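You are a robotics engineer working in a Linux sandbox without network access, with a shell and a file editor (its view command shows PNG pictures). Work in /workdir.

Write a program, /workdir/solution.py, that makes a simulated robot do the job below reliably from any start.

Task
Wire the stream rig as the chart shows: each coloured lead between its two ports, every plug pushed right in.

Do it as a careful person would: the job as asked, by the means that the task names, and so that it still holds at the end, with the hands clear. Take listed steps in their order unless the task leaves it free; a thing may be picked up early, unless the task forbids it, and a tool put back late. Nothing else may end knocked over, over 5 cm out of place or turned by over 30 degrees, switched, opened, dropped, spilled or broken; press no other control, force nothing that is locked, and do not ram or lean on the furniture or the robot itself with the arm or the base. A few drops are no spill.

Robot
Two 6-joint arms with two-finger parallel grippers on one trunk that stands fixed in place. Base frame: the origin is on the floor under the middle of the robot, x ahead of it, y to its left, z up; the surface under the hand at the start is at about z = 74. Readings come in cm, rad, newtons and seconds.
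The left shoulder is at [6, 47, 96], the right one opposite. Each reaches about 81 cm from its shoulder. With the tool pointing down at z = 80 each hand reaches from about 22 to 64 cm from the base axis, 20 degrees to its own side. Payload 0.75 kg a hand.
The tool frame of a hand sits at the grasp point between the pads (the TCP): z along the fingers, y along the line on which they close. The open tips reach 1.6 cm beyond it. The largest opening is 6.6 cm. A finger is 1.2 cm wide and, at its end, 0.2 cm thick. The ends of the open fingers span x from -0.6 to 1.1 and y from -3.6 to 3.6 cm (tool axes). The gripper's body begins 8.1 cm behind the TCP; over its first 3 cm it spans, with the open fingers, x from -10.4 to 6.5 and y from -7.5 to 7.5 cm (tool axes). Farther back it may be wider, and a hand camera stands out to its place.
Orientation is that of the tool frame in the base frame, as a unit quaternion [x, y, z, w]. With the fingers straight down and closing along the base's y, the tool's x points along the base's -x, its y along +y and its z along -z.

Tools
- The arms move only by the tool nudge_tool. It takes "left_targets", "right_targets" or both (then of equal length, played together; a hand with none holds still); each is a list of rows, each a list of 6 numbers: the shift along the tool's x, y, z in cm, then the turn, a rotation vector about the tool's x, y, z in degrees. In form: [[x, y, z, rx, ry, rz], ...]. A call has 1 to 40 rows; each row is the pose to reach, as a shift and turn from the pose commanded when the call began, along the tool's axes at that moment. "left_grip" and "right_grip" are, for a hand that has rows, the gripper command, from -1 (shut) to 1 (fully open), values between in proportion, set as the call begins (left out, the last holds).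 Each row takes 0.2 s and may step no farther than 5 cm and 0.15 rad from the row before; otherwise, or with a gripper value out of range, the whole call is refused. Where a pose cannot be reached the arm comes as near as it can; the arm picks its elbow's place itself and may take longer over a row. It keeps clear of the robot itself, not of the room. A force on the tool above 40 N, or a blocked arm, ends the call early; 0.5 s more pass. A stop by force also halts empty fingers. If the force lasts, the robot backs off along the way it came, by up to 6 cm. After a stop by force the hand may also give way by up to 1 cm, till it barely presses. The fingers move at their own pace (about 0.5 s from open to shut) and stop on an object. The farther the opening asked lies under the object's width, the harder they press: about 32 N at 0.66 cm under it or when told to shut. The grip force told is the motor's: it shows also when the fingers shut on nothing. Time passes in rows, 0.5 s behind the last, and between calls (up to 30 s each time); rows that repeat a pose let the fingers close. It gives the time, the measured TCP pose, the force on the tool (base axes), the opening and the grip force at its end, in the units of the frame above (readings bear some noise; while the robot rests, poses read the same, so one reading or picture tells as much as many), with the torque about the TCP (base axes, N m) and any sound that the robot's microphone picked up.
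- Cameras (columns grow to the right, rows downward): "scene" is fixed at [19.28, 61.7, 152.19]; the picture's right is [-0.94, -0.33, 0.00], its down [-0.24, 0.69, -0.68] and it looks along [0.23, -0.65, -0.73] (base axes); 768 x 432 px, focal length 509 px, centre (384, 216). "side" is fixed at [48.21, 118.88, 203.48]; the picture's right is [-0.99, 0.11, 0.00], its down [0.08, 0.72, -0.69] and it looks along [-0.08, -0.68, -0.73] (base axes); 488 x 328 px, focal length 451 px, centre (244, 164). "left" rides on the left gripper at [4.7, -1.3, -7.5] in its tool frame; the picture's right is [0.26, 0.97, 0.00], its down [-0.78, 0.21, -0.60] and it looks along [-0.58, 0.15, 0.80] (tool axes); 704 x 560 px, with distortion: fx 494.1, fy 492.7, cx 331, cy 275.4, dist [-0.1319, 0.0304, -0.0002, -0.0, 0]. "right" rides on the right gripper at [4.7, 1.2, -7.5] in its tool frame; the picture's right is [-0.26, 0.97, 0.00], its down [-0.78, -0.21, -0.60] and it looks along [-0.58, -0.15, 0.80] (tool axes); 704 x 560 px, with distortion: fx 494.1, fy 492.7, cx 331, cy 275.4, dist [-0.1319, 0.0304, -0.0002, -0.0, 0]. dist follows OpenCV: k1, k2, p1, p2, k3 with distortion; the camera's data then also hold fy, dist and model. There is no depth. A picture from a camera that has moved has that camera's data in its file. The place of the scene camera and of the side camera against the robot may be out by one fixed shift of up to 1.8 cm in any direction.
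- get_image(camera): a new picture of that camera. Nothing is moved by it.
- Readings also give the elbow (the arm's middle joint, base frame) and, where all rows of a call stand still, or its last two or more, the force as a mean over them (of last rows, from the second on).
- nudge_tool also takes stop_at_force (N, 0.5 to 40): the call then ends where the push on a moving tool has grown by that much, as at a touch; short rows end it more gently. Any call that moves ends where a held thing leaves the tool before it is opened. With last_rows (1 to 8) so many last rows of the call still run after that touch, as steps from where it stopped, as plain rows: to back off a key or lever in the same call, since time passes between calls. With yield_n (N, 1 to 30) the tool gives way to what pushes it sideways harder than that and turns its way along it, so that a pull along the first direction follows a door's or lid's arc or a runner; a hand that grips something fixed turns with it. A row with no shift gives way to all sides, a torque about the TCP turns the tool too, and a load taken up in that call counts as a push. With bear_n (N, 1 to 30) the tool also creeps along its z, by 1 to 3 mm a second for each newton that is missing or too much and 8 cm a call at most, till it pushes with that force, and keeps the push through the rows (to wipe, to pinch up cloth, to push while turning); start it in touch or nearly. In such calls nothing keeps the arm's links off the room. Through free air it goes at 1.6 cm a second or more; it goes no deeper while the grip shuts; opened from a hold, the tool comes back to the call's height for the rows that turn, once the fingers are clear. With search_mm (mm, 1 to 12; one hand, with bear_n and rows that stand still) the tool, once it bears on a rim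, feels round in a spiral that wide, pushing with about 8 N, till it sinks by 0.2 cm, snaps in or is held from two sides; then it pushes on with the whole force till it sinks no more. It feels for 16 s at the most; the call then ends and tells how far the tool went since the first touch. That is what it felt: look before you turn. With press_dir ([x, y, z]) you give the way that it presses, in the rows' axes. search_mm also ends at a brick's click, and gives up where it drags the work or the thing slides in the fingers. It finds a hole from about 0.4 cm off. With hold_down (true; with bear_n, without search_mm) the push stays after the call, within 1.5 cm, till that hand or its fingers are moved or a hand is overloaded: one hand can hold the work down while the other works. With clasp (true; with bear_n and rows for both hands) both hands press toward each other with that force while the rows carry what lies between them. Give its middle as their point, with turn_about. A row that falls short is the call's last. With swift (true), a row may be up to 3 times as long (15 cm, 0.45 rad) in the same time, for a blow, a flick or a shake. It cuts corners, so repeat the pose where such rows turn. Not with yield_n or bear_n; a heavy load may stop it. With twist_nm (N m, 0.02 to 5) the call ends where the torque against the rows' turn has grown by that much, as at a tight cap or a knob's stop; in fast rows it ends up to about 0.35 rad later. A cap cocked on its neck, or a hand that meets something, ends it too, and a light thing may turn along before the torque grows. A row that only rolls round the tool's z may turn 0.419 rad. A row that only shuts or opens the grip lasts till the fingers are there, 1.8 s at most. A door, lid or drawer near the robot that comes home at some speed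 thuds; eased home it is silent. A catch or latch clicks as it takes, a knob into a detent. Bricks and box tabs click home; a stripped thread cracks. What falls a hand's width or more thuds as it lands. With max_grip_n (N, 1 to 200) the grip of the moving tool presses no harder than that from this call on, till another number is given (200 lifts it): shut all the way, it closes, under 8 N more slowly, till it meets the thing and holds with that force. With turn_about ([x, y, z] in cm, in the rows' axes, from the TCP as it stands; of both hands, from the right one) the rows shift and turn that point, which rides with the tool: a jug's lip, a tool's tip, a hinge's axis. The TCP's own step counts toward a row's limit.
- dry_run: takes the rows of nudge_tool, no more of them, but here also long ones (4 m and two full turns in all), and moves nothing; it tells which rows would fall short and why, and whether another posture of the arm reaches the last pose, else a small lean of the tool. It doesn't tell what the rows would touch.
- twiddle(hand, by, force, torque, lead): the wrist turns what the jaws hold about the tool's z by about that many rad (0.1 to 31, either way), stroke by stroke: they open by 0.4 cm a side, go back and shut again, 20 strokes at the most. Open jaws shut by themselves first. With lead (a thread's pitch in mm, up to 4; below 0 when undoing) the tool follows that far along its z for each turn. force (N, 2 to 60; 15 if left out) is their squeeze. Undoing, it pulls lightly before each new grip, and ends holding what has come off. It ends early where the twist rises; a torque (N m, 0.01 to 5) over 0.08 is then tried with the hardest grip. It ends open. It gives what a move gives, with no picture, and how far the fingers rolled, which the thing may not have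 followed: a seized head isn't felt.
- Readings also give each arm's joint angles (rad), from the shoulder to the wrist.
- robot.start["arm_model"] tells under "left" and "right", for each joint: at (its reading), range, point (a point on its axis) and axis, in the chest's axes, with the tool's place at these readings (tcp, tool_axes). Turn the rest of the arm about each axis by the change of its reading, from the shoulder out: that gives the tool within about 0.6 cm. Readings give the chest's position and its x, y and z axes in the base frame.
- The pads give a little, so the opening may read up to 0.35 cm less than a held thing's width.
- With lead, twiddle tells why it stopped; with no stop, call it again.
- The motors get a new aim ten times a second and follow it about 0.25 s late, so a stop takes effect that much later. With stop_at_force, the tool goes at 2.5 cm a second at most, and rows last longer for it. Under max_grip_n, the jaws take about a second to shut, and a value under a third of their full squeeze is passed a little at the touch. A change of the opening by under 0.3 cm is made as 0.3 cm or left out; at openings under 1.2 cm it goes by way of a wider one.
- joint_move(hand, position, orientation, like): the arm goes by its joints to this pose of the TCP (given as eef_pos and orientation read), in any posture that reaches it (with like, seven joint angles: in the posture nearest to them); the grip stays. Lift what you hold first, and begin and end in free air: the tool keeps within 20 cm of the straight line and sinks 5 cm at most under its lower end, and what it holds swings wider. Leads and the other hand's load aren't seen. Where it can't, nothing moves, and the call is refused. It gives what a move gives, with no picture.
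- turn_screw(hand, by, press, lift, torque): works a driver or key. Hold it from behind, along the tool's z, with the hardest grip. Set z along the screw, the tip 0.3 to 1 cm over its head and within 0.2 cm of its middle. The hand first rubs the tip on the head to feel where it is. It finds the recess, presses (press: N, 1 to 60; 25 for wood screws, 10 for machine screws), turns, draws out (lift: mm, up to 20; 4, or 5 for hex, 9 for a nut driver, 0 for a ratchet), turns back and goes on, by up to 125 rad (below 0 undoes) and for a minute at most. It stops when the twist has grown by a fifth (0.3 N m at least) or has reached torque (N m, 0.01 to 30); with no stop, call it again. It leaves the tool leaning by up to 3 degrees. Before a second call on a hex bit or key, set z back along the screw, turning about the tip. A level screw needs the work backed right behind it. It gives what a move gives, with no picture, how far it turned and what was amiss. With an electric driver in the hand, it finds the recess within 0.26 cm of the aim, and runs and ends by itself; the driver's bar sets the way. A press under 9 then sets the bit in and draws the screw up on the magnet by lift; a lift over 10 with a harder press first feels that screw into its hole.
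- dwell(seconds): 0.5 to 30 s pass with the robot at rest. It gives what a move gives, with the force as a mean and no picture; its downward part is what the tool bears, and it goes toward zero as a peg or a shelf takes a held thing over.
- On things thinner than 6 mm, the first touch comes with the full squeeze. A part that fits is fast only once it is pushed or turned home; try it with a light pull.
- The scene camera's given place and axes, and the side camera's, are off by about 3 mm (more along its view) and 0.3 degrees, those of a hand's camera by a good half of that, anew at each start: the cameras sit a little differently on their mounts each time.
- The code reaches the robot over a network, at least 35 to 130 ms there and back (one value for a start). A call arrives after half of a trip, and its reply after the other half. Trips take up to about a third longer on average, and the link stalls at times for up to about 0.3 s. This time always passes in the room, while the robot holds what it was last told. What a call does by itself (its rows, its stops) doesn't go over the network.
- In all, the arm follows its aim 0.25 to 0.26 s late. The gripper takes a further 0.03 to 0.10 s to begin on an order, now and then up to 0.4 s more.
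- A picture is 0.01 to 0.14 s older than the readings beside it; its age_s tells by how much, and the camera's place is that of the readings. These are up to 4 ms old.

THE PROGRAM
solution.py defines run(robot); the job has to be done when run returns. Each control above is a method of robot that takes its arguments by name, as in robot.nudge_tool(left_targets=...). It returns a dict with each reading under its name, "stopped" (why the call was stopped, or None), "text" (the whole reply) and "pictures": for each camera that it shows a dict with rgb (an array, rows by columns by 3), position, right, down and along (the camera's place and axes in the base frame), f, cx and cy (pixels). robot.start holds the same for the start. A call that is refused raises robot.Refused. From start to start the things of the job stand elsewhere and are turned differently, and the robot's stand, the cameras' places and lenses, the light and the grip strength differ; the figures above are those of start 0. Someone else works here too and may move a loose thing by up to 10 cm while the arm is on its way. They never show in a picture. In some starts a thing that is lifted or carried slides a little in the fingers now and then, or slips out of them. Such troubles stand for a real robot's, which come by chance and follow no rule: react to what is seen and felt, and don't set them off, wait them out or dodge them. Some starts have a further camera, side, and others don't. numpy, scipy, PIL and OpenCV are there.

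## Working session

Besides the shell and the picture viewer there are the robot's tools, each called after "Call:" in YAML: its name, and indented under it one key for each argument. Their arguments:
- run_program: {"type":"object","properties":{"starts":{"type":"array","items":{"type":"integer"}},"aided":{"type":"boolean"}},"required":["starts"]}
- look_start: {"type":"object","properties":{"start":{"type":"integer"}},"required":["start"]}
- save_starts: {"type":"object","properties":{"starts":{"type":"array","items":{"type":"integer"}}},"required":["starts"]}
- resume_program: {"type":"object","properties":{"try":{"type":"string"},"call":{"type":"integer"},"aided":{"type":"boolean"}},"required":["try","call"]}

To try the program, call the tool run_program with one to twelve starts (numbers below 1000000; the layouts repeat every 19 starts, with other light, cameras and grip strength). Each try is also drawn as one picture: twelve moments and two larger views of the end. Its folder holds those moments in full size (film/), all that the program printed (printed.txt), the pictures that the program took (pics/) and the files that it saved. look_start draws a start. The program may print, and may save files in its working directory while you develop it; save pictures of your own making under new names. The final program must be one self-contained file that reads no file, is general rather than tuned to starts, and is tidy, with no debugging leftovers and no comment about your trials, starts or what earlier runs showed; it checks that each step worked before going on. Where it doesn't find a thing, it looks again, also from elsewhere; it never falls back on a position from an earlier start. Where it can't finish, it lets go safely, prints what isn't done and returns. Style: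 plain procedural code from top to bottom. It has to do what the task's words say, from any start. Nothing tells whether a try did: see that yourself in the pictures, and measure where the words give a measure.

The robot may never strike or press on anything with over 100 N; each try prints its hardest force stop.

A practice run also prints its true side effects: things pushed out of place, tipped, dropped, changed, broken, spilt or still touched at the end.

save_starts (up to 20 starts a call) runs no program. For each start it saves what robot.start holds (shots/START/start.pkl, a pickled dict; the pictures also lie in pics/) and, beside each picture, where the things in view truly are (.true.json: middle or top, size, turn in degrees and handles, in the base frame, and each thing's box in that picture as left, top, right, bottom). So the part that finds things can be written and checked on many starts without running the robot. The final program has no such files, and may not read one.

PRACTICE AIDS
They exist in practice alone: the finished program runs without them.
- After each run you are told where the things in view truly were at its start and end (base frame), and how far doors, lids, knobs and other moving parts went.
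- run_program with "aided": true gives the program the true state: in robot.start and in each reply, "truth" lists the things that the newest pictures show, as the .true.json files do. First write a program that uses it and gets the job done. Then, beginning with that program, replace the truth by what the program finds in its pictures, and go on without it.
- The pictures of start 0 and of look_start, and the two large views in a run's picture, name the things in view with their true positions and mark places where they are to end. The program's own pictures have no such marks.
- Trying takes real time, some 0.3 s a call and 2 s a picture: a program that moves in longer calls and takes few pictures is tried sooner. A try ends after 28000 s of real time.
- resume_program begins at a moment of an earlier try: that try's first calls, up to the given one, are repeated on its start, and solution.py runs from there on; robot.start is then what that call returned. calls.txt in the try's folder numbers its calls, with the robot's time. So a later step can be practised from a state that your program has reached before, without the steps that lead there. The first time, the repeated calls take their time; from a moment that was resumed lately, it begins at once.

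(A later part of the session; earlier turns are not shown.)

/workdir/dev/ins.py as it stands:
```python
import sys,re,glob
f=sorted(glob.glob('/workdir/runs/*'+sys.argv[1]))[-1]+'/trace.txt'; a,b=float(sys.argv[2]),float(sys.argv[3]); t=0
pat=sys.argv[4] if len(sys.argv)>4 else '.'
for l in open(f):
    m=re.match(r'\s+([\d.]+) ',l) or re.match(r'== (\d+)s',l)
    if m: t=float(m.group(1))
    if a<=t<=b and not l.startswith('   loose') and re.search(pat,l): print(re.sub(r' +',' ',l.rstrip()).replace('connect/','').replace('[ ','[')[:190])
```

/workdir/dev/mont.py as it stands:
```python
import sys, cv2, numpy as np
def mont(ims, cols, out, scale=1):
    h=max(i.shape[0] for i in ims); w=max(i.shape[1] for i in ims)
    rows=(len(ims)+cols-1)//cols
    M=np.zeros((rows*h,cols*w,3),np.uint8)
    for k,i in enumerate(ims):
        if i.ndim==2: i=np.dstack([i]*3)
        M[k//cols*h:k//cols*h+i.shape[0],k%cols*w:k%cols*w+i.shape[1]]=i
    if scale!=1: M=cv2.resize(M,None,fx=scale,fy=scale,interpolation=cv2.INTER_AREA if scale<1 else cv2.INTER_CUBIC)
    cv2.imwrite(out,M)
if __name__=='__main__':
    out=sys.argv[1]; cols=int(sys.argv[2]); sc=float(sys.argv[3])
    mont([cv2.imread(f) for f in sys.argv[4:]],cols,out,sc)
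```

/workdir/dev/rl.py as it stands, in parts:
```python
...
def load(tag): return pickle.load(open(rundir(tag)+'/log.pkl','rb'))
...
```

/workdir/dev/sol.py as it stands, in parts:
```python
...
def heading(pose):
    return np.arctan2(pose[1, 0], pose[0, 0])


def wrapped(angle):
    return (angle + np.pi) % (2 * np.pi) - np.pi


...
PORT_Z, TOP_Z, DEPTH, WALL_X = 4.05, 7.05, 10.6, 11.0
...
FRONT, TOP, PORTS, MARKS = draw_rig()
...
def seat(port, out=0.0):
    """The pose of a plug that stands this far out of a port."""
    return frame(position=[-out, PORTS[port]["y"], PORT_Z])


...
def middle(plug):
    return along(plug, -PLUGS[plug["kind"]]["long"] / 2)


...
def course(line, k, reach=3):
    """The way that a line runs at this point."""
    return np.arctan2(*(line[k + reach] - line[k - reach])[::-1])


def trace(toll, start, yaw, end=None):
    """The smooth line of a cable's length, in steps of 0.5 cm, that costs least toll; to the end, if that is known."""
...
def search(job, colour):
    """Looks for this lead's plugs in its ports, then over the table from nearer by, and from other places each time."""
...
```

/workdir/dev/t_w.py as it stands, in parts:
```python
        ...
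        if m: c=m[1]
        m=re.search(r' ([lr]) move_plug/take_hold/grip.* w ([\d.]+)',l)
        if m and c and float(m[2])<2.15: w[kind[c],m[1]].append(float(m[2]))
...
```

```bash
cd /workdir/dev; cat > t_shv2.py <<'EOF'
import re,glob,collections,sys
import numpy as np
from sol import PORTS,PORT_Z,seat
np.set_printoptions(precision=2,suppress=True,linewidth=200)
st=collections.defaultdict(list)
vec=lambda s:np.array(s.split(),float)
for d in sorted(glob.glob('/workdir/runs/04[0-5]_*')+glob.glob('/workdir/runs/05*')):
    try: L=open(d+'/trace.txt').read()
    except: continue
    for blk in L.split('\n== ')[1:]:
        if 'push_again' in blk.split('\n')[0]: continue
        t=re.search(r'take (left|right) (-?\d+)',blk); s=re.search(r'shove (\d+) (\w+) (\w+)',blk)
        if not(s and t): continue
        pre=blk[:s.start()].split('\n'); port=int(s[1])
        tips=[(vec(re.search(r'tip \[(.*?)\]',l)[1]),'creep' in l,vec(re.search(r'\] \[(.*?)\] F',l)[1])) for l in pre if ('creep/press' in l or 'shove/press' in l) and 'tip [' in l]
        cr=[a for a,b,c in tips if b]; sh=[a for a,b,c in tips if not b]
        if len(cr)<5 or not sh: continue
        h=re.search(r'held at \[(.*?)\]',blk[s.end():]); ok=s[3]=='True'
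        cam=vec(h[1])-seat(port)[:3,3] if h and not ok else np.full(3,np.nan)
        st[port,s[2],t[1]].append(np.r_[ok,cr[-3],cr[-2],cr[-1],sh[0],cam,sh[-1]])
for k in sorted(st):
    v=np.array(st[k])
    if k[1]=='JACK': continue
    for ok in (1,0):
        w=v[v[:,0]==ok]
        if len(w): print(k,'ok' if ok else 'NO',len(w),'c3',np.mean(w[:,1:4],0),'c4',np.mean(w[:,4:7],0),'c5',np.mean(w[:,7:10],0),'sd',np.std(w[:,8:10],0),'s1',np.mean(w[:,10:13],0),*(() if ok else ('last',np.mean(w[:,16:19],0),'cam',np.nanmean(w[:,13:16],0),np.nanstd(w[:,14:16],0))))
EOF
python3 t_shv2.py; sed -n 60,86p ../src/1_core.py
```

```text
(0, 'LAN', 'left') ok 44 c3 [-0.77 -0.    0.04] c4 [-0.38 -0.01  0.01] c5 [ 0.13 -0.01 -0.02] sd [0.05 0.05] s1 [ 0.55 -0.01 -0.02]
(0, 'LAN', 'left') NO 4 c3 [-0.65  0.07 -0.14] c4 [-0.41 -0.02 -0.13] c5 [ 0.06 -0.14 -0.01] sd [0.07 0.18] s1 [ 0.13 -0.2  -0.16] last [ 0.25 -0.21 -0.18] cam [-0.96 -0.19 -0.13] [0.11 0.08]
(1, 'VIDEO', 'left') ok 45 c3 [-0.79  0.01  0.04] c4 [-0.43 -0.01  0.02] c5 [ 0.12 -0.03 -0.03] sd [0.07 0.07] s1 [ 0.32 -0.03 -0.05]
(1, 'VIDEO', 'left') NO 2 c3 [-0.74  0.08 -0.11] c4 [-0.48 -0.01 -0.14] c5 [ 0.14 -0.11  0.15] sd [0.07 0.12] s1 [ 0.15 -0.21 -0.04] last [ 0.16 -0.22 -0.05] cam [-0.81 -0.2  -0.05] [0.12 0.22]
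(2, 'VIDEO', 'left') ok 41 c3 [-0.78 -0.04  0.06] c4 [-0.43 -0.01  0.02] c5 [ 0.13 -0.05 -0.03] sd [0.07 0.05] s1 [ 0.31 -0.05 -0.05]
(2, 'VIDEO', 'left') NO 7 c3 [-0.82  0.01 -0.11] c4 [-0.48 -0.   -0.14] c5 [ 0.11 -0.1  -0.03] sd [0.06 0.12] s1 [ 0.18 -0.17 -0.09] last [ 0.19 -0.19 -0.12] cam [-0.74 -0.19 -0.13] [0.1  0.06]
(3, 'USB', 'left') ok 39 c3 [-0.8  -0.04  0.04] c4 [-0.43  0.03 -0.02] c5 [ 0.06 -0.09 -0.03] sd [0.07 0.04] s1 [ 0.18 -0.09 -0.05]
(3, 'USB', 'left') NO 9 c3 [-0.9  -0.03 -0.01] c4 [-0.44 -0.04 -0.05] c5 [-0.01 -0.17 -0.04] sd [0.06 0.04] s1 [ 0.02 -0.2  -0.1 ] last [ 0.05 -0.2  -0.13] cam [-0.86 -0.17 -0.09] [0.1  0.06]
(4, 'LAN', 'left') ok 38 c3 [-0.83 -0.05  0.05] c4 [-0.4  -0.04  0.02] c5 [ 0.09 -0.04 -0.02] sd [0.04 0.03] s1 [ 0.45 -0.03 -0.03]
(4, 'LAN', 'left') NO 9 c3 [-0.82  0.01 -0.2 ] c4 [-0.45 -0.01 -0.19] c5 [ 0.   -0.17 -0.1 ] sd [0.2 0.2] s1 [ 0.08 -0.29 -0.16] last [ 0.14 -0.32 -0.19] cam [-1.17 -0.33 -0.04] [0.21 0.26]
(5, 'LAN', 'left') ok 33 c3 [-0.81 -0.06  0.05] c4 [-0.42 -0.03  0.01] c5 [ 0.07 -0.06 -0.02] sd [0.05 0.05] s1 [ 0.41 -0.04 -0.03]
(5, 'LAN', 'left') NO 15 c3 [-0.81 -0.03  0.04] c4 [-0.41 -0.07 -0.02] c5 [-0.1  -0.24 -0.1 ] sd [0.13 0.07] s1 [-0.08 -0.34 -0.18] last [-0.06 -0.36 -0.2 ] cam [-1.19 -0.34 -0.18] [0.18 0.06]
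(6, 'LAN', 'left') ok 27 c3 [-0.84 -0.02  0.04] c4 [-0.36 -0.02 -0.  ] c5 [ 0.06 -0.06 -0.03] sd [0.04 0.04] s1 [ 0.43 -0.03 -0.03]
(6, 'LAN', 'left') NO 8 c3 [-0.84  0.   -0.04] c4 [-0.41 -0.08 -0.04] c5 [-0.1  -0.23 -0.13] sd [0.13 0.04] s1 [-0.03 -0.34 -0.22] last [ 0.04 -0.37 -0.25] cam [-1.13 -0.35 -0.2 ] [0.22 0.1 ]
(6, 'LAN', 'right') ok 12 c3 [-0.78  0.03  0.1 ] c4 [-0.4   0.03  0.05] c5 [0.08 0.05 0.01] sd [0.06 0.02] s1 [0.32 0.03 0.  ]
(6, 'LAN', 'right') NO 2 c3 [-0.7  -0.06 -0.01] c4 [-0.33 -0.    0.01] c5 [-0.02  0.2  -0.11] sd [0.12 0.01] s1 [ 0.04  0.28 -0.21] last [ 0.06  0.34 -0.22] cam [-1.05  0.28 -0.17] [0.27 0.08]
(7, 'USB', 'left') ok 2 c3 [-0.74 -0.11  0.06] c4 [-0.39 -0.01  0.02] c5 [ 0.09  0.01 -0.11] sd [0.1  0.09] s1 [ 0.17 -0.13 -0.06]
(7, 'USB', 'left') NO 29 c3 [-0.87 -0.12  0.02] c4 [-0.44 -0.06 -0.02] c5 [-0.04 -0.24 -0.05] sd [0.11 0.06] s1 [-0.02 -0.33 -0.1 ] last [ 0.01 -0.36 -0.14] cam [-0.88 -0.31 -0.09] [0.2  0.08]
(7, 'USB', 'right') ok 4 c3 [-0.69 -0.02  0.17] c4 [-0.45 -0.14 -0.06] c5 [ 0.06 -0.03 -0.03] sd [0.11 0.09] s1 [ 0.23  0.1  -0.05]
(7, 'USB', 'right') NO 21 c3 [-0.72  0.06  0.07] c4 [-0.35  0.02  0.03] c5 [ 0.06  0.16 -0.03] sd [0.12 0.12] s1 [ 0.09  0.21 -0.07] last [ 0.11  0.24 -0.09] cam [-0.86  0.2  -0.07] [0.16 0.11]
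(8, 'USB', 'left') ok 1 c3 [-0.9  -0.04 -0.04] c4 [-0.58  0.25 -0.12] c5 [ 0.07  0.04 -0.09] sd [0. 0.] s1 [ 0.23 -0.09 -0.1 ]
(8, 'USB', 'left') NO 1 c3 [-0.8  -0.05 -0.01] c4 [-0.41 -0.03  0.05] c5 [ 0.08 -0.11 -0.03] sd [0. 0.] s1 [ 0.16 -0.17 -0.04] last [ 0.18 -0.21 -0.05] cam [-0.8  -0.09 -0.03] [0. 0.]
(8, 'USB', 'right') ok 6 c3 [-0.78  0.08  0.1 ] c4 [-0.44 -0.   -0.03] c5 [ 0.09  0.08 -0.03] sd [0.07 0.04] s1 [ 0.21  0.11 -0.06]
(8, 'USB', 'right') NO 39 c3 [-0.8   0.08  0.11] c4 [-0.41  0.01 -0.03] c5 [ 0.05  0.15 -0.04] sd [0.13 0.09] s1 [ 0.08  0.24 -0.1 ] last [ 0.11  0.25 -0.13] cam [-0.85  0.26 -0.13] [0.19 0.13]
(9, 'USB', 'right') ok 20 c3 [-0.83  0.03  0.07] c4 [-0.4   0.01  0.02] c5 [ 0.08  0.08 -0.02] sd [0.08 0.03] s1 [ 0.18  0.1  -0.05]
(9, 'USB', 'right') NO 26 c3 [-0.75  0.09  0.06] c4 [-0.4   0.02 -0.01] c5 [ 0.06  0.16 -0.  ] sd [0.07 0.06] s1 [ 0.09  0.2  -0.05] last [ 0.12  0.19 -0.07] cam [-0.82  0.17 -0.08] [0.13 0.06]


def wrapped(angle):
    return (angle + np.pi) % (2 * np.pi) - np.pi


# ---- What the rig looks like ----

PORT_Z, TOP_Z, DEPTH, WALL_X = 4.05, 7.05, 10.6, 11.0
PITCH, BOX_GAP, RIG_WIDTH = 4.4, 1.0, 75.4
# From left to right: the name, its printed width, the box's width, its colour and its ports.
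BOXES = [("CONSOLE", 8.05, 9.4, (170, 170, 160), ("LAN", "VIDEO")),
         ("CAPTURE", 8.04, 9.4, (76, 78, 80), ("VIDEO", "USB")),
         ("ROUTER", 8.09, 9.4, (40, 62, 88), ("LAN 1", "LAN 2")),
         ("MINI PC", 9.01, 13.8, (42, 42, 42), ("LAN", "USB 1", "USB 2")),
         ("INTERFACE", 11.66, 13.8, (52, 78, 64), ("USB", "MIC", "PHONES")),
         ("PREAMP", 5.85, 6.8, (165, 148, 105), ("OUT",)),
         ("PHONES AMP", 5.78, 6.8, (78, 48, 34), ("IN",))]
LABEL_WIDTH = {"LAN": 2.84, "USB": 2.84, "MIC": 2.48, "OUT": 2.81, "IN": 1.4}
# Each letter's advance, offset and inked width, in capital heights.
LETTERS = {"A": (1.05, -.024, 1.0), "B": (1.05, -.009, .895), "C": (1.05, -.009, .954), "D": (1.05, .002, .886),
           "E": (.969, .004, .815), "F": (.888, .03, .773), "H": (1.05, -.03, .872), "I": (.404, -.015, .211),
           "L": (.888, .008, .746), "M": (1.211, -.016, 1.018), "N": (1.05, -.017, .872), "O": (1.131, -.026, 1.018),
           "P": (.969, .004, .846), "R": (1.05, .01, .898), "S": (.969, -.029, .893), "T": (.888, -.005, .869),
           "U": (1.05, -.019, .879), "V": (.969, -.009, .91), "1": (.808, -.114, .474), "2": (.808, -.046, .711),
           " ": (.404, 0, 0)}
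HOLES = {"LAN": (1.29, 0.91), "VIDEO": (1.52, 0.56), "USB": (1.33, 0.56), "JACK": (0.73, 0.73)}
```

```bash
cd /workdir/dev; cat > t_shv3.py <<'EOF'
import re,glob,collections,sys
import numpy as np
from sol import PORTS,PORT_Z,seat
np.set_printoptions(precision=2,suppress=True,linewidth=200)
R=[]
vec=lambda s:np.array(s.split(),float)
for d in sorted(glob.glob('/workdir/runs/03[0-9]_*')+glob.glob('/workdir/runs/04[0-5]_*')+glob.glob('/workdir/runs/05*')):
    try: L=open(d+'/trace.txt').read()
    except: continue
    for blk in L.split('\n== ')[1:]:
        if 'push_again' in blk.split('\n')[0]: continue
        t=re.search(r'take (left|right) (-?\d+)',blk); p=0
        for n,s in enumerate(re.finditer(r'shove (\d+) (\w+) (\w+)',blk)):
            pre=blk[p:s.start()].split('\n'); p=s.end(); port=int(s[1])
            tips=[(vec(re.search(r'tip \[(.*?)\]',l)[1]),'creep' in l) for l in pre if ('creep/press' in l or 'shove/press' in l) and re.search(r'tip \[(.*?)\]',l)]
            cr=[a for a,b in tips if b]; sh=[a for a,b in tips if not b]
            if len(cr)<5 or not sh or not t: continue
            side=np.array([1,1 if t[1]=='left' else -1,1])
            R.append((port,s[2],t[1],n,s[3]=='True' or sh[-1][0]>0.6,cr[-2]*side,cr[-1]*side,sh[-1]*side,int(t[2])))
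for name,sel in (('USB789',lambda r:r[0] in(7,8,9)),('USB3',lambda r:r[0]==3),('LAN456',lambda r:r[0] in (4,5,6)),('012',lambda r:r[0]<3)):
    S=[r for r in R if sel(r)]; print(name,len(S))
    for ax,nm in ((1,'y'),(2,'z')):
        out=[]
        for a,b in zip([-9,-.12,-.06,0,.06,.12,.18,.25],[-.12,-.06,0,.06,.12,.18,.25,9]):
            w=[r[4] for r in S if a<=r[5][ax]<b]
            out.append(f"[{a},{b}) {sum(w)}/{len(w)}")
        print('  c4',nm,' '.join(out))
    print('  by try',[f"{sum(r[4] for r in S if r[3]==n)}/{sum(r[3]==n for r in S)}" for n in range(6)])
    print('  by tilt',[f"{a}:{sum(r[4] for r in S if a<=r[8]<a+10)}/{sum(a<=r[8]<a+10 for r in S)}" for a in range(0,50,10)])
    F=[r for r in S if not r[4] and r[3]>0]
    if F: print('  later fails: last x,y,z hist', np.histogram([r[7][0] for r in F],[-9,-.05,.05,.15,.25,.4,.6])[0], np.histogram([r[7][1] for r in F],[-9,-.3,-.2,-.12,-.05,.05,.12,.2,9])[0], np.histogram([r[7][2] for r in F],[-9,-.2,-.12,-.05,.05,.12,9])[0])
EOF
python3 t_shv3.py
```

```text
USB789 429
  c4 y [-9,-0.12) 1/35 [-0.12,-0.06) 17/56 [-0.06,0) 15/53 [0,0.06) 29/83 [0.06,0.12) 42/69 [0.12,0.18) 31/50 [0.18,0.25) 32/40 [0.25,9) 25/43
  c4 z [-9,-0.12) 4/14 [-0.12,-0.06) 12/47 [-0.06,0) 39/87 [0,0.06) 36/114 [0.06,0.12) 56/92 [0.12,0.18) 26/48 [0.18,0.25) 11/15 [0.25,9) 8/12
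  by try ['46/199', '96/149', '33/53', '13/19', '3/6', '0/1']
  by tilt ['0:1/3', '10:90/164', '20:49/112', '30:36/106', '40:16/44']
  later fails: last x,y,z hist [ 5 20 35 20  3  1] [ 6 13 29 22 14  0  0  0] [ 5  5 17 49  7  1]
USB3 81
  c4 y [-9,-0.12) 0/3 [-0.12,-0.06) 9/13 [-0.06,0) 14/18 [0,0.06) 15/16 [0.06,0.12) 15/18 [0.12,0.18) 9/10 [0.18,0.25) 2/3 [0.25,9) 0/0
  c4 z [-9,-0.12) 3/7 [-0.12,-0.06) 10/13 [-0.06,0) 12/17 [0,0.06) 24/27 [0.06,0.12) 9/11 [0.12,0.18) 5/5 [0.18,0.25) 0/0 [0.25,9) 1/1
  by try ['48/64', '15/16', '1/1', '0/0', '0/0', '0/0']
  by tilt ['0:0/0', '10:63/79', '20:1/2', '30:0/0', '40:0/0']
  later fails: last x,y,z hist [0 1 0 0 0 0] [0 0 0 1 0 0 0 0] [0 0 0 1 0 0]
LAN456 319
  c4 y [-9,-0.12) 6/20 [-0.12,-0.06) 45/63 [-0.06,0) 51/69 [0,0.06) 37/43 [0.06,0.12) 19/30 [0.12,0.18) 14/24 [0.18,0.25) 10/29 [0.25,9) 12/41
  c4 z [-9,-0.12) 3/14 [-0.12,-0.06) 20/30 [-0.06,0) 38/56 [0,0.06) 61/79 [0.06,0.12) 48/60 [0.12,0.18) 16/24 [0.18,0.25) 6/21 [0.25,9) 2/35
  by try ['152/206', '40/52', '0/12', '1/12', '1/11', '0/9']
  by tilt ['0:2/2', '10:104/127', '20:60/107', '30:21/66', '40:7/17']
  later fails: last x,y,z hist [ 4  3 16 27 20  1] [ 4 12 10 15 13  6  7  4] [27  8 10 14  9  3]
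012 205
  c4 y [-9,-0.12) 9/12 [-0.12,-0.06) 24/29 [-0.06,0) 61/62 [0,0.06) 56/58 [0.06,0.12) 24/26 [0.12,0.18) 10/11 [0.18,0.25) 6/7 [0.25,9) 0/0
  c4 z [-9,-0.12) 6/10 [-0.12,-0.06) 15/16 [-0.06,0) 38/42 [0,0.06) 66/69 [0.06,0.12) 43/45 [0.12,0.18) 14/14 [0.18,0.25) 7/8 [0.25,9) 1/1
  by try ['175/190', '15/15', '0/0', '0/0', '0/0', '0/0']
  by tilt ['0:30/33', '10:160/172', '20:0/0', '30:0/0', '40:0/0']
```

```bash
cd /workdir/dev; python3 ins.py 051_start84 1009 1050 | cut -c1-200 | sed -e 's/line_up\/creep\/press/creep/; s/plug_in\/shove\/press/SHOVE/; s/move_plug\///; s/plug_in\///' | grep -v -E "creep|SHOVE" | head -50; python3 rl.py 051_start84 3 0.62 - 106 108 110 113 114 115
```

```text
== 1009s Rl(-8.4,19.7,50;0.85)
 1013.2 l travel/swing/go [-10.7 17.31 8.12] [50. 1. 14.] F [-4. 6. 1.] w 6.56
 pic 111 l find_again/look marks 39 True [0.08 -0.01 0.03]
 again Rl(-8.3,19.9,48;0.93) z 0.58 [48. 8. -7.]
 take left 15 [0.7 0.7] 0.2
 1014.8 l take_hold/settle/go [-7.79 19.52 4.64] [47. -1. 7.] F [1. -2. 2.] w 3.08
 1015.8 l take_hold/settle/go [-8.53 19.83 4.02] [47. 0. 7.] F [2. -2. 3.] w 3.08
 1016.6 l take_hold/settle/go [-8.52 19.89 4.04] [48. 0. 7.] F [-4. 4. 1.] w 3.08
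 1017.4 l take_hold/settle/go [-8.39 19.96 4.13] [48. 0. 7.] F [-2. 3. -0.] w 3.08
 1018.4 l lower/settle/go [-8.27 19.74 3.48] [48. -0. 7.] F [-4. 4. 3.] w 3.08
 1019.5 l lower/settle/go [-8.25 19.65 2.9 ] [47. -1. 7.] F [1. -1. 4.] w 3.08
 1020.5 l lower/settle/go [-8.31 19.71 2.31] [48. -0. 7.] F [0. -3. 4.] w 3.08
 1021.3 l lower/settle/go [-8.52 19.98 2.02] [48. 0. 7.] F [-0. -1. 4.] w 3.08
 1022.7 l take_hold/grip [-8.49 19.91 2.03] [48. 0. 7.] F [2. -2. 5.] w 1.61
 1024.6 l handle/go [-8.66 19.72 10.6 ] [47. 1. 7.] F [2. -4. -7.] w 1.58 | tip [-6.96 1.16 4.96] [47. 8.2 0.7]
 1026.6 l swing/go [-6.96 19.78 11.09] [1. 0. 15.] F [7. -10. -5.] w 1.58 | tip [-4.24 -0.58 5.84] [0.7 -0.4 0.1]
 1028.2 l line_up/go [-5.66 20.74 5.68] [0. 0. 15.] F [-1. -0. 2.] w 1.58 | tip [-2.96 0.35 0.4 ] [0. 0.3 0.3]
 pic 112 l line_up/see_held/look marks 5 True [0.01 0. -0.04]
 held at [-2.59 20.28 4.08] ypr [0.6 -2.2 0. ] match 1.00 seen 0.48 shift [-0.36 0.04 0.01] [0.3 -2.3 0. ]
 shove 3 USB True
 1042.7 l ease [-1.4 20.37 5.32] [-0. 1. 12.] F [-6. 4. -4.] w 1.58 | tip [0.9 0.01 -0.01] [-0.1 0.2 0.6]
 1043.7 l let_go/grip [-1.33 20.29 5.36] [-1. 0. 13.] F [-4. 1. -0.] w 2.79 | tip [0.97 -0.08 0.04] [-0.2 0.1 0.2]
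 1044.8 l let_go/go [-1.86 20.16 8.04] [-1. 0. 12.] F [6. -6. -4.] w 2.79
 1045.8 l travel/swing/go [-4.73 20.33 11.89] [-0. 0. 15.] F [6. -6. -3.] w 6.6
 pic 113 l inspect/look marks 28 True [0.01 -0.01 -0.01]
 gap near red 3 0.06 at [-0.06 20.4 4.05] ypr [0.2 -0.1 0.3] match 1.00 seen 1.00
 gap near black 2 -0.02 at [0.02 24.81 4.05] ypr [-0.4 0.4 -0.1] match 0.84 seen 1.00
 1047.7 l travel/swing/go [-7.74 22.76 11.58] [-4. -3. 15.] F [-2. -5. -4.] w 6.6 stopped in row 3 (left hand): the force on the tool passed its limit at 43 N (th
!! AMISS stopped in row 3 (left hand): the force on the tool passed its limit at 43 N (the readings are from after the stop); the commanded pose is now the measured one
 1048.9 l travel/swing/go [-6.35 26.41 11.07] [-7. -0. 14.] F [10. -32. -18.] w 6.6 heard: pop
 pic 114 l inspect/look marks 34 True [0.09 -0.02 -0.03]
 gap near black 1 -0.0 at [0. 30.82 4.04] ypr [-0.3 0.7 -0.1] match 0.88 seen 0.82
 gap near blue 0 -0.0 at [0. 35.17 4.04] ypr [0.2 -0.2 0.1] match 0.98 seen 0.58
```

View /workdir/view/a.png

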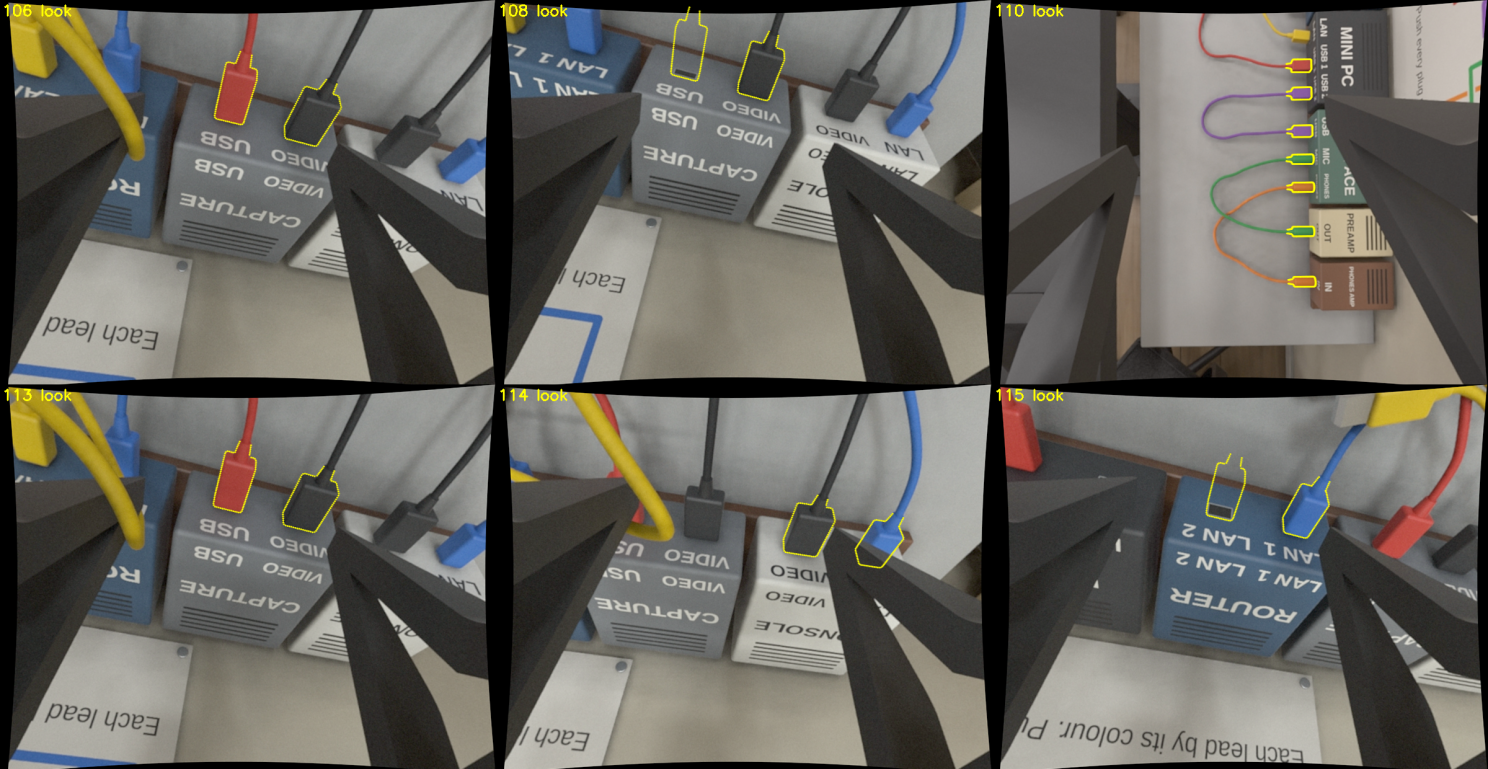

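```bash
cd /workdir/dev; N=200 python3 sm.py 051_start84 | sed -n 1,27p | cut -c1-110; python3 tb.py 3 051_start84:9,11,12,13,14,15,16,19,20,21,22,23; grep -A1 -E "plan #(1[0-9]|2[0-2]) " ../runs/051_start84/trace.txt | grep moves | cut -c1-120
```

```text
#### 051_start84
37s yellow -21,-17>-3 #0 P<K r
69s green -23,-42>-14 #1 P<K r
112s Or(-7.6,-24.0,-1;0.98) #2 P<K r10 +
154s Ol(-9.0,-22.7,46;0.98) #3 P<K r0 +
200s red -21,13>-33 #4 P<K r
246s Bl(-2.7,32.7,-15;0.99) #5 O<R,P<K l15 +
284s Br(-4.1,27.6,-16;0.99) #6 O<R,P<K l10 +
324s black -29,4>26 #7 O<R,P<K l
358s purple -19,6>-33 #8 B<K,O<R r
400s Yl(-11.8,1.9,0;0.99) #9 B<K,O<P,O<R l15 +
444s Yr(-9.2,-5.0,-48;0.99) #10 B<K,O<P,O<R l25 +
493s red -25,-24>10 #11 B<K,O<P,O<R r
530s purple -25,-32>-4 #12 B<K,O<P,R<Y,Y<R r
567s Gr(-12.1,-18.3,0;0.98) #13 B<K,R<Y,Y<R r10 +
609s Gl(-9.8,-13.8,50;0.97) #14 B<K,O<G,R<Y,Y<R r10 +
655s Pr(-11.4,-8.0,13;0.99) #15 B<K,R<Y,Y<R r15 - +
706s Pl(-9.9,0.0,42;0.98) #16 B<K,R<Y,Y<R r15 - +
762s Kl(-12.4,25.1,-0;0.76) #17 B<K,R<Y,Y<R l10 [80:a finger landed on something besid]
780s Kl(-12.1,24.9,-5;0.94) #18 B<K,R<Y,Y<R l0 put-10.0,27.9,-2
804s Kl(-10.2,27.9,-8;0.83) #19 B<K,R<Y,Y<R l0 +
840s Kr(-4.9,21.7,-26;0.96) #20 B<K,R<Y,Y<R l10 +
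880s Rr(-10.6,9.4,27;0.91) #21 R<Y,Y<R ov 96 0.0,-0.1 0.0 r25 - +
942s Rl(-12.0,11.4,55;0.93) #22 R<Y ov 103 -0.8,-0.7 3.1 l15 +
982s push_again 3 0.11372308283917476 #22 R<Y l15 [106:BUG Traceback (most recent call la] hplug, putNone <pop
1001s push_again 3 0.11069631202387253 #22 R<Y g0
1009s Rl(-8.4,19.7,50;0.85) #23 R<Y l15 + [113:stop 3 (left ] <pop> g0 far6 g0 lack[yellow] g0
   moves 0.0 Yr Rl>10 Kl Kr Gr Gl Pl>-4 Pr Pl Rr Rl
   moves 0.0 Rl>10 Kl Kr Gr Gl Pl>-4 Pr Pl Rr Rl
   moves 0.0 Pl>-4 Gr Gl Pr Pl Kl Kr Rr Rl
   moves 0.0 Gr Gl Pr Pl Kl Kr Rr Rl
   moves 0.0 Gl Pr Pl Kl Kr Rr Rl
   moves 0.0 Pr Pl Kl Kr Rr Rl
   moves 0.0 Pl Kl Kr Rr Rl
   moves 0.0 Kl Kr Rr Rl
   moves 0.0 Kl Kr Rr Rl
   moves 0.0 Kl Kr Rr Rl
   moves 0.0 Kr Rr Rl
   moves 0.0 Rr Rl
   moves 0.0 Rl
```

View /workdir/view/a.png

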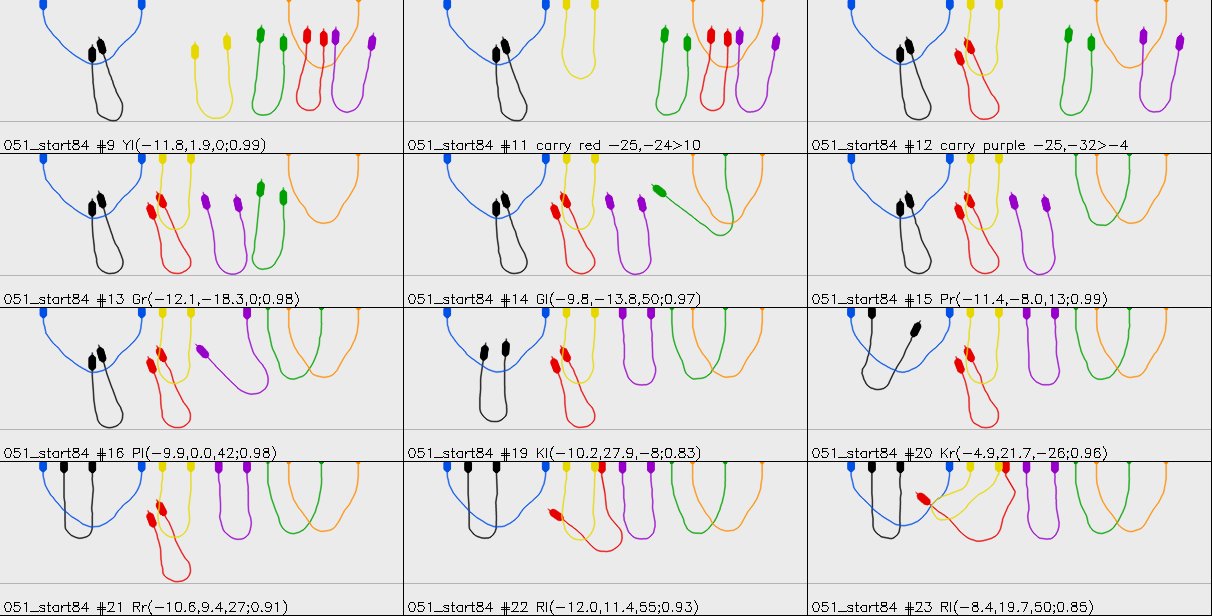

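```bash
cd /workdir/dev; cat > t_land3.py <<'EOF'
import re,glob,pickle,sys
from sol import *
np.set_printoptions(precision=1,suppress=True,linewidth=200)
vec=lambda s:np.array(s.split(),float)
R=[]
for d in sorted(glob.glob('/workdir/runs/03[4-9]_*')+glob.glob('/workdir/runs/04[0-5]_*')+glob.glob('/workdir/runs/05*')):
    try: L=open(d+'/trace.txt').read(); T=pickle.load(open(d+'/tables.pkl','rb'))
    except: continue
    cnt=Counter()
    parts=re.split(r'plan #(\d+) ',L)
    for k,blk in zip(parts[1::2],parts[2::2]):
        k=int(k); m=re.search(r'== (\d+)s carry (\w+) (-?\d+),(-?\d+)>(-?\d+)',blk); p=re.search(r'pinch (left|right) \[(.*?)\] \[(.*?)\]',blk)
        if not(m and p) or 'AMISS' in blk or k+1>=len(T) or 'drag' in blk: continue
        c=m[2]; cnt[c]+=1
        g=re.search(r'take_cable/grip \[(.*?)\] \[(.*?)\] F \[.*?\] w ([\d.]+)',blk)
        sw=re.findall(r'take_cable/swing/go \[(.*?)\] \[(.*?)\] F \[.*?\] w ([\d.]+)',blk)
        if not g or len(sw)<8 or c not in T[k+1]['lines']: continue
        a=[q for q in T[k]['plugs'] if q['colour']==c]; b=[q for q in T[k+1]['plugs'] if q['colour']==c]
        if any('lost' in q for q in a): continue
        line=T[k]['lines'][c]; at=np.linalg.norm(line-vec(g[1])[:2],axis=1).argmin()
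        ends=np.linalg.norm(middle(b[0])-middle(b[1])); lost=any('lost' in q for q in b)
        half=len(line)//2
        R.append(dict(run=d[14:],t=int(m[1]),c=c,n=cnt[c],hand=p[1],off=(at-half)*0.2,tilt=vec(g[2])[2],before=np.linalg.norm(middle(a[0])-middle(a[1])),after=ends,lost=lost,w=float(g[3]),wend=float(sw[-1][2]),
              dx=middle(b[0])[0]-middle(b[1])[0],x=(middle(b[0])[0]+middle(b[1])[0])/2,goal=vec(p[3])[1],dy=(middle(b[0])[1]+middle(b[1])[1])/2-vec(p[3])[1],
              skew=np.degrees(wrapped(np.radians(vec(g[2])[0])-course(line,at,8)+np.pi/2)%np.pi-np.pi/2),zg=vec(g[1])[2]-vec(p[2])[2],len=len(line)*0.2,
              spin=vec(sw[-1][1])[0]-vec(g[2])[0],dist=abs(vec(p[3])[1]-vec(p[2])[1]),yawend=vec(sw[-1][1])[0],hs=[heading(q['pose'])*57.3 for q in b]))
pickle.dump(R,open('land3.pkl','wb'))
bad=lambda r:r['lost'] or r['after']<3.2
print(len(R),'close',sum(r['after']<3.2 and not r['lost'] for r in R),'lost',sum(r['lost'] for r in R))
def by(name,f,edges=None):
    keys=sorted({f(r) for r in R}) if edges is None else range(len(edges)-1)
    out=[]
    for k in keys:
        S=[r for r in R if (f(r)==k if edges is None else edges[k]<=f(r)<edges[k+1])]
        if S: out.append(f"{k if edges is None else edges[k]}: {sum(map(bad,S))}/{len(S)} ({np.median([r['after'] for r in S]):.1f})")
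    print(name,' | '.join(out))
by('colour',lambda r:r['c']); by('n',lambda r:min(r['n'],4)); by('hand',lambda r:r['hand']); by('tilt',lambda r:r['tilt'],[-40,-5,8,22,36,60])
by('off',lambda r:abs(r['off']),[0,.3,.7,1.2,2,9]); by('before',lambda r:r['before'],[0,3.2,4.5,5.6,7,9,40]); by('w',lambda r:r['w'],[0,.27,.3,.33,.36,.45,1])
by('skew',lambda r:abs(r['skew']),[0,5,10,20,90]); by('zg',lambda r:r['zg'],[-1,0,.1,.2,.35,2]); by('dist',lambda r:r['dist'],[0,8,16,25,35,99]); by('len',lambda r:r['len'],[0,36,37,38,39,40,99]); by('spin',lambda r:abs(r['spin']),[0,5,15,30,400])
by('run',lambda r:r['run'][:3])
for r in R:
    if r['lost']: print({k:(round(float(v),2) if isinstance(v,float) else v) for k,v in r.items() if k!='hs'})
EOF
python3 t_land3.py
```

```text
426 close 37 lost 3
colour black: 5/105 (6.5) | blue: 4/30 (7.0) | green: 12/49 (6.4) | orange: 0/41 (7.0) | purple: 4/42 (7.5) | red: 7/74 (6.7) | yellow: 8/85 (7.2)
n 1: 31/280 (6.7) | 2: 8/109 (7.3) | 3: 1/27 (7.1) | 4: 0/10 (7.6)
hand left: 15/203 (6.9) | right: 25/223 (6.8)
tilt -40: 13/44 (5.0) | -5: 12/149 (7.4) | 8: 3/111 (7.1) | 22: 7/80 (6.0) | 36: 5/42 (5.8)
off 0: 4/178 (7.4) | 0.3: 3/99 (7.2) | 0.7: 2/40 (6.6) | 1.2: 7/53 (5.7) | 2: 24/56 (3.4)
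before 0: 2/11 (6.6) | 3.2: 4/22 (6.0) | 4.5: 32/255 (6.7) | 5.6: 1/57 (7.3) | 7: 1/47 (7.8) | 9: 0/34 (7.7)
w 0: 4/41 (6.7) | 0.27: 15/120 (6.7) | 0.3: 16/150 (7.1) | 0.33: 4/93 (6.9) | 0.36: 0/18 (7.3) | 0.45: 1/4 (5.1)
skew 0: 19/192 (6.9) | 5: 16/156 (6.9) | 10: 5/75 (6.7) | 20: 0/3 (7.1)
zg -1: 14/118 (6.9) | 0: 13/145 (6.8) | 0.1: 8/110 (6.9) | 0.2: 5/47 (6.8) | 0.35: 0/6 (6.7)
dist 0: 2/59 (7.1) | 8: 12/109 (6.7) | 16: 10/115 (6.9) | 25: 8/84 (6.7) | 35: 8/59 (6.8)
len 0: 0/1 (3.2) | 38: 0/1 (6.1) | 39: 2/5 (3.5) | 40: 38/419 (6.9)
spin 0: 10/95 (6.8) | 5: 15/167 (6.8) | 15: 9/122 (7.0) | 30: 6/42 (6.4)
run 034: 1/8 (6.7) | 035: 1/8 (6.8) | 036: 6/70 (7.3) | 040: 0/3 (7.3) | 044: 7/86 (6.7) | 045: 5/99 (7.2) | 050: 9/62 (6.4) | 051: 11/90 (6.7)
{'run': '036_start57', 't': 166, 'c': 'red', 'n': 1, 'hand': 'left', 'off': 0.2, 'tilt': 0.0, 'before': 5.77, 'after': 33.59, 'lost': True, 'w': 0.28, 'wend': 0.28, 'dx': 33.59, 'x': -31.6, 'goal': 17.75, 'dy': -0.71, 'skew': -6.33, 'zg': -0.01, 'len': 41.2, 'spin': -25.0, 'dist': 13.07, 'yawend': -97.0}
{'run': '050_start89', 't': 36, 'c': 'blue', 'n': 1, 'hand': 'left', 'off': 0.4, 'tilt': 15.0, 'before': 5.19, 'after': 33.12, 'lost': True, 'w': 0.34, 'wend': 0.29, 'dx': 33.12, 'x': -32.01, 'goal': 30.99, 'dy': -0.28, 'skew': -9.99, 'zg': 0.04, 'len': 42.6, 'spin': -6.0, 'dist': 2.25, 'yawend': 90.0}
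{'run': '051_start95', 't': 382, 'c': 'blue', 'n': 1, 'hand': 'left', 'off': 0.2, 'tilt': 0.0, 'before': 5.23, 'after': 33.17, 'lost': True, 'w': 0.32, 'wend': 0.31, 'dx': -33.16, 'x': -31.42, 'goal': 17.38, 'dy': 0.32, 'skew': -8.06, 'zg': 0.01, 'len': 42.6, 'spin': 16.0, 'dist': 9.02, 'yawend': 88.0}
```

```bash
cd /workdir/dev; python3 - <<'EOF'
import pickle,re
R=pickle.load(open('land3.pkl','rb'))
for r in sorted(R,key=lambda r:(int(r['run'].split('start')[1])%19,r['c'],r['run'])):
    if abs(r['off'])>1.3 and r['run']>='036':
        L=open('/workdir/runs/'+r['run']+'/trace.txt').read(); m=re.search(r'== %ds carry (.*)'%r['t'],L)
        print('L%d'%(int(r['run'].split('start')[1])%19),r['run'],r['t'],m[1],'n',r['n'],r['hand'][0],'off %.1f tilt %d after %.1f dx %.1f'%(r['off'],r['tilt'],r['after'],r['dx']),'*'*int(r['after']<3.2))
EOF
```

```text
L1 045_start58 209 black -24,8>32 n 1 l off -1.4 tilt 30 after 7.2 dx -1.0 
L1 050_start77 176 black -24,8>32 n 1 l off -2.0 tilt 15 after 6.9 dx -0.6 
L2 036_start59 93 yellow -20,-6>6 n 1 r off 1.4 tilt 15 after 7.2 dx 1.0 
L2 045_start78 97 yellow -20,-6>6 n 1 r off 1.4 tilt 15 after 5.0 dx 0.2 
L2 050_start97 102 yellow -20,-6>6 n 1 r off -2.4 tilt 15 after 2.3 dx 0.6 *
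L3 044_start41 36 black -28,13>28 n 1 l off -2.8 tilt -15 after 4.5 dx 0.3 
L3 050_start60 192 black -28,13>28 n 1 l off -3.6 tilt -15 after 3.5 dx -0.9 
L3 051_start79 223 black -28,13>28 n 1 l off -2.6 tilt -25 after 4.4 dx -0.4 
L3 050_start60 74 green -28,-30>-14 n 1 r off 4.2 tilt -25 after 2.2 dx 1.0 *
L3 051_start79 39 green -28,-29>-9 n 1 r off -2.8 tilt -15 after 1.6 dx -1.1 *
L4 036_start61 233 blue -24,-18>32 n 2 l off -2.2 tilt 30 after 3.8 dx -2.6 
L4 044_start42 106 blue -26,-9>32 n 2 l off -1.6 tilt 30 after 9.7 dx 0.2 
L4 050_start99 281 blue -25,-18>32 n 2 l off -3.0 tilt 30 after 3.3 dx -2.6 
L4 036_start61 80 red -28,30>18 n 1 l off -1.4 tilt 15 after 3.5 dx -0.5 
L4 045_start80 82 red -28,30>18 n 1 l off -1.6 tilt 15 after 4.0 dx -0.7 
L4 050_start99 84 red -28,30>18 n 1 l off -1.4 tilt 15 after 6.9 dx -0.6 
L5 045_start100 804 green -29,-31>-4 n 1 r off 2.8 tilt 0 after 2.3 dx 0.7 *
L5 051_start119 859 green -29,-31>-4 n 1 r off 3.4 tilt 0 after 2.8 dx 1.4 *
L5 051_start119 983 green -28,0>-21 n 2 r off -1.8 tilt 0 after 7.6 dx 0.0 
L6 044_start44 156 green -25,-39>-14 n 1 r off 1.8 tilt 30 after 5.6 dx 0.9 
L6 050_start63 147 green -25,-39>-14 n 1 r off 1.8 tilt 30 after 6.5 dx 1.7 
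L6 044_start44 113 yellow -28,-6>9 n 1 l off -1.8 tilt 42 after 6.0 dx -1.4 
L6 050_start63 112 yellow -28,-6>8 n 1 l off -1.8 tilt -25 after 4.5 dx 0.4 
L8 044_start46 314 black -28,4>26 n 1 l off 3.0 tilt -15 after 2.8 dx 0.7 *
L8 050_start65 322 black -28,4>26 n 1 l off 3.2 tilt -15 after 2.5 dx 0.2 *
L8 051_start84 324 black -29,4>26 n 1 l off -4.2 tilt -25 after 2.8 dx -1.8 *
L8 051_start84 530 purple -25,-32>-4 n 2 r off -2.0 tilt -15 after 7.4 dx 0.5 
L8 044_start46 475 red -25,-24>10 n 2 r off 2.4 tilt 30 after 3.4 dx 0.3 
L8 050_start65 508 red -25,-24>10 n 2 r off 1.8 tilt 30 after 6.8 dx 1.0 
L8 051_start84 493 red -25,-24>10 n 2 r off -4.6 tilt 15 after 3.4 dx -2.6 
L9 044_start66 420 black -26,-4>20 n 2 r off 2.8 tilt 30 after 3.5 dx 0.4 
L9 051_start85 640 red -25,-5>10 n 2 r off 1.8 tilt 30 after 4.7 dx -0.0 
L9 044_start66 657 yellow -26,-21>3 n 2 r off 2.8 tilt 30 after 5.7 dx 0.7 
L9 051_start85 465 yellow -26,-21>6 n 2 r off 2.4 tilt 30 after 3.2 dx 0.2 
L10 036_start67 255 black -28,8>-33 n 1 r off 3.0 tilt 0 after 2.4 dx 0.5 *
L10 036_start67 1267 black -28,-30>-4 n 2 r off -2.6 tilt 1 after 4.4 dx 0.0 
L10 036_start67 2102 black -27,-7>24 n 3 l off -1.8 tilt 42 after 2.8 dx -0.1 *
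L10 036_start67 406 red -28,26>-4 n 1 l off -1.8 tilt 30 after 6.9 dx -1.6 
L10 045_start86 578 red -28,25>10 n 1 l off -1.6 tilt 0 after 5.4 dx 0.2 
L10 045_start86 609 red -27,9>10 n 2 l off -1.4 tilt 0 after 5.7 dx -0.7 
L10 051_start124 542 red -28,25>10 n 1 l off -2.2 tilt 0 after 4.8 dx 0.4 
L10 036_start67 343 yellow -30,-6>8 n 2 r off 3.0 tilt 0 after 6.4 dx -2.9 
L10 036_start67 590 yellow -17,20>4 n 3 l off -1.4 tilt 30 after 5.0 dx -4.8 
L11 036_start68 525 black -22,8>-4 n 1 r off 1.8 tilt 42 after 5.6 dx 0.7 
L11 036_start68 65 orange -28,-14>-33 n 1 r off -3.6 tilt -15 after 6.1 dx -1.1 
L11 036_start68 563 red -27,21>8 n 1 l off -2.4 tilt 0 after 2.7 dx -1.8 *
L11 045_start49 438 red -28,21>8 n 1 l off 2.2 tilt 0 after 6.2 dx -0.9 
L11 051_start87 503 red -28,21>8 n 1 l off 2.8 tilt 0 after 3.0 dx -0.2 *
L13 045_start70 219 green -26,-13>-14 n 2 r off 1.8 tilt 42 after 3.1 dx -0.3 *
L13 045_start70 290 green -26,-13>-12 n 3 r off -1.8 tilt -15 after 4.5 dx 1.2 
L13 044_start51 634 purple -27,-2>18 n 2 l off -1.8 tilt 43 after 7.9 dx 0.4 
L13 045_start70 572 purple -26,-32>-4 n 2 r off 2.6 tilt -25 after 8.8 dx -0.1 
L13 050_start89 174 purple -23,-10>-2 n 1 r off 4.0 tilt 0 after 1.9 dx 0.6 *
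L13 051_start127 158 purple -23,-10>-2 n 1 r off 4.0 tilt 0 after 3.2 dx 1.2 *
L13 044_start51 316 red -27,21>-33 n 1 r off 2.4 tilt 43 after 4.0 dx 2.2 
L13 044_start51 902 red -26,-20>10 n 2 r off 2.6 tilt 0 after 2.4 dx -1.2 *
L13 045_start70 1000 red -25,3>10 n 1 r off 1.6 tilt 30 after 9.2 dx 1.6 
L13 044_start51 700 yellow -25,17>6 n 1 r off 1.4 tilt 30 after 2.6 dx 0.0 *
L13 045_start70 526 yellow -25,7>-33 n 2 r off 2.2 tilt 30 after 2.5 dx 0.5 *
L13 045_start70 652 yellow -25,5>-33 n 4 r off 2.0 tilt 30 after 7.2 dx -0.6 
L13 045_start70 694 yellow -27,-32>4 n 5 r off 2.6 tilt -25 after 4.8 dx -0.9 
L14 050_start71 384 black -26,27>-10 n 2 l off -1.4 tilt 42 after 5.7 dx -0.2 
L14 044_start52 386 green -29,-28>-14 n 1 r off -2.8 tilt 0 after 1.9 dx -0.8 *
L15 036_start72 46 black -19,14>-12 n 1 r off 2.0 tilt 15 after 5.4 dx 1.0 
L15 036_start72 230 black -27,-13>18 n 2 r off 3.0 tilt 42 after 7.6 dx 1.3 
L15 045_start91 556 black -21,-10>18 n 3 r off 1.8 tilt 42 after 5.1 dx 1.1 
L15 050_start129 258 black -19,14>-10 n 1 r off 2.0 tilt 15 after 4.5 dx 1.0 
L15 050_start129 437 black -26,-12>18 n 2 r off 3.0 tilt 42 after 7.9 dx 1.9 
L15 036_start72 669 green -26,18>-21 n 2 r off -1.4 tilt 31 after 6.9 dx 0.4 
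L15 050_start129 216 green -26,7>-21 n 2 r off 2.4 tilt 30 after 1.9 dx 0.8 *
L15 045_start91 844 red -25,19>10 n 2 l off 2.0 tilt 42 after 8.6 dx -1.4 
L15 050_start129 298 red -29,13>8 n 1 l off -5.4 tilt 42 after 4.7 dx -4.1 
L15 036_start72 562 yellow -28,-9>-33 n 1 r off -2.6 tilt -25 after 4.8 dx -0.3 
L15 036_start72 902 yellow -27,-35>3 n 2 r off 2.8 tilt -15 after 1.7 dx -1.0 *
L15 045_start91 74 yellow -28,-9>9 n 1 r off 3.6 tilt 42 after 1.8 dx 0.7 *
L15 050_start129 182 yellow -28,-9>-33 n 1 r off -2.8 tilt -25 after 4.1 dx 0.1 
L15 050_start129 930 yellow -28,-34>3 n 2 r off 1.8 tilt -25 after 2.1 dx -1.4 *
L16 050_start73 352 yellow -26,-33>3 n 2 r off -1.6 tilt 0 after 6.2 dx 1.3 
L17 044_start74 124 green -29,-41>-14 n 1 r off 2.2 tilt -15 after 2.1 dx -0.2 *
L17 051_start93 121 green -29,-41>-14 n 1 r off 2.2 tilt -15 after 1.9 dx -0.0 *
L17 044_start74 552 red -28,26>10 n 1 l off -2.0 tilt 15 after 4.1 dx -0.1 
L17 051_start93 565 red -28,26>10 n 1 l off -2.0 tilt 15 after 2.4 dx -0.2 *
L17 044_start74 80 yellow -21,-19>12 n 1 l off -1.6 tilt 43 after 2.6 dx 0.5 *
L17 051_start93 76 yellow -21,-19>14 n 1 l off -1.6 tilt 42 after 2.7 dx 0.3 *
L18 051_start75 435 black -22,18>-10 n 1 r off 2.4 tilt 42 after 6.7 dx 1.6 
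```

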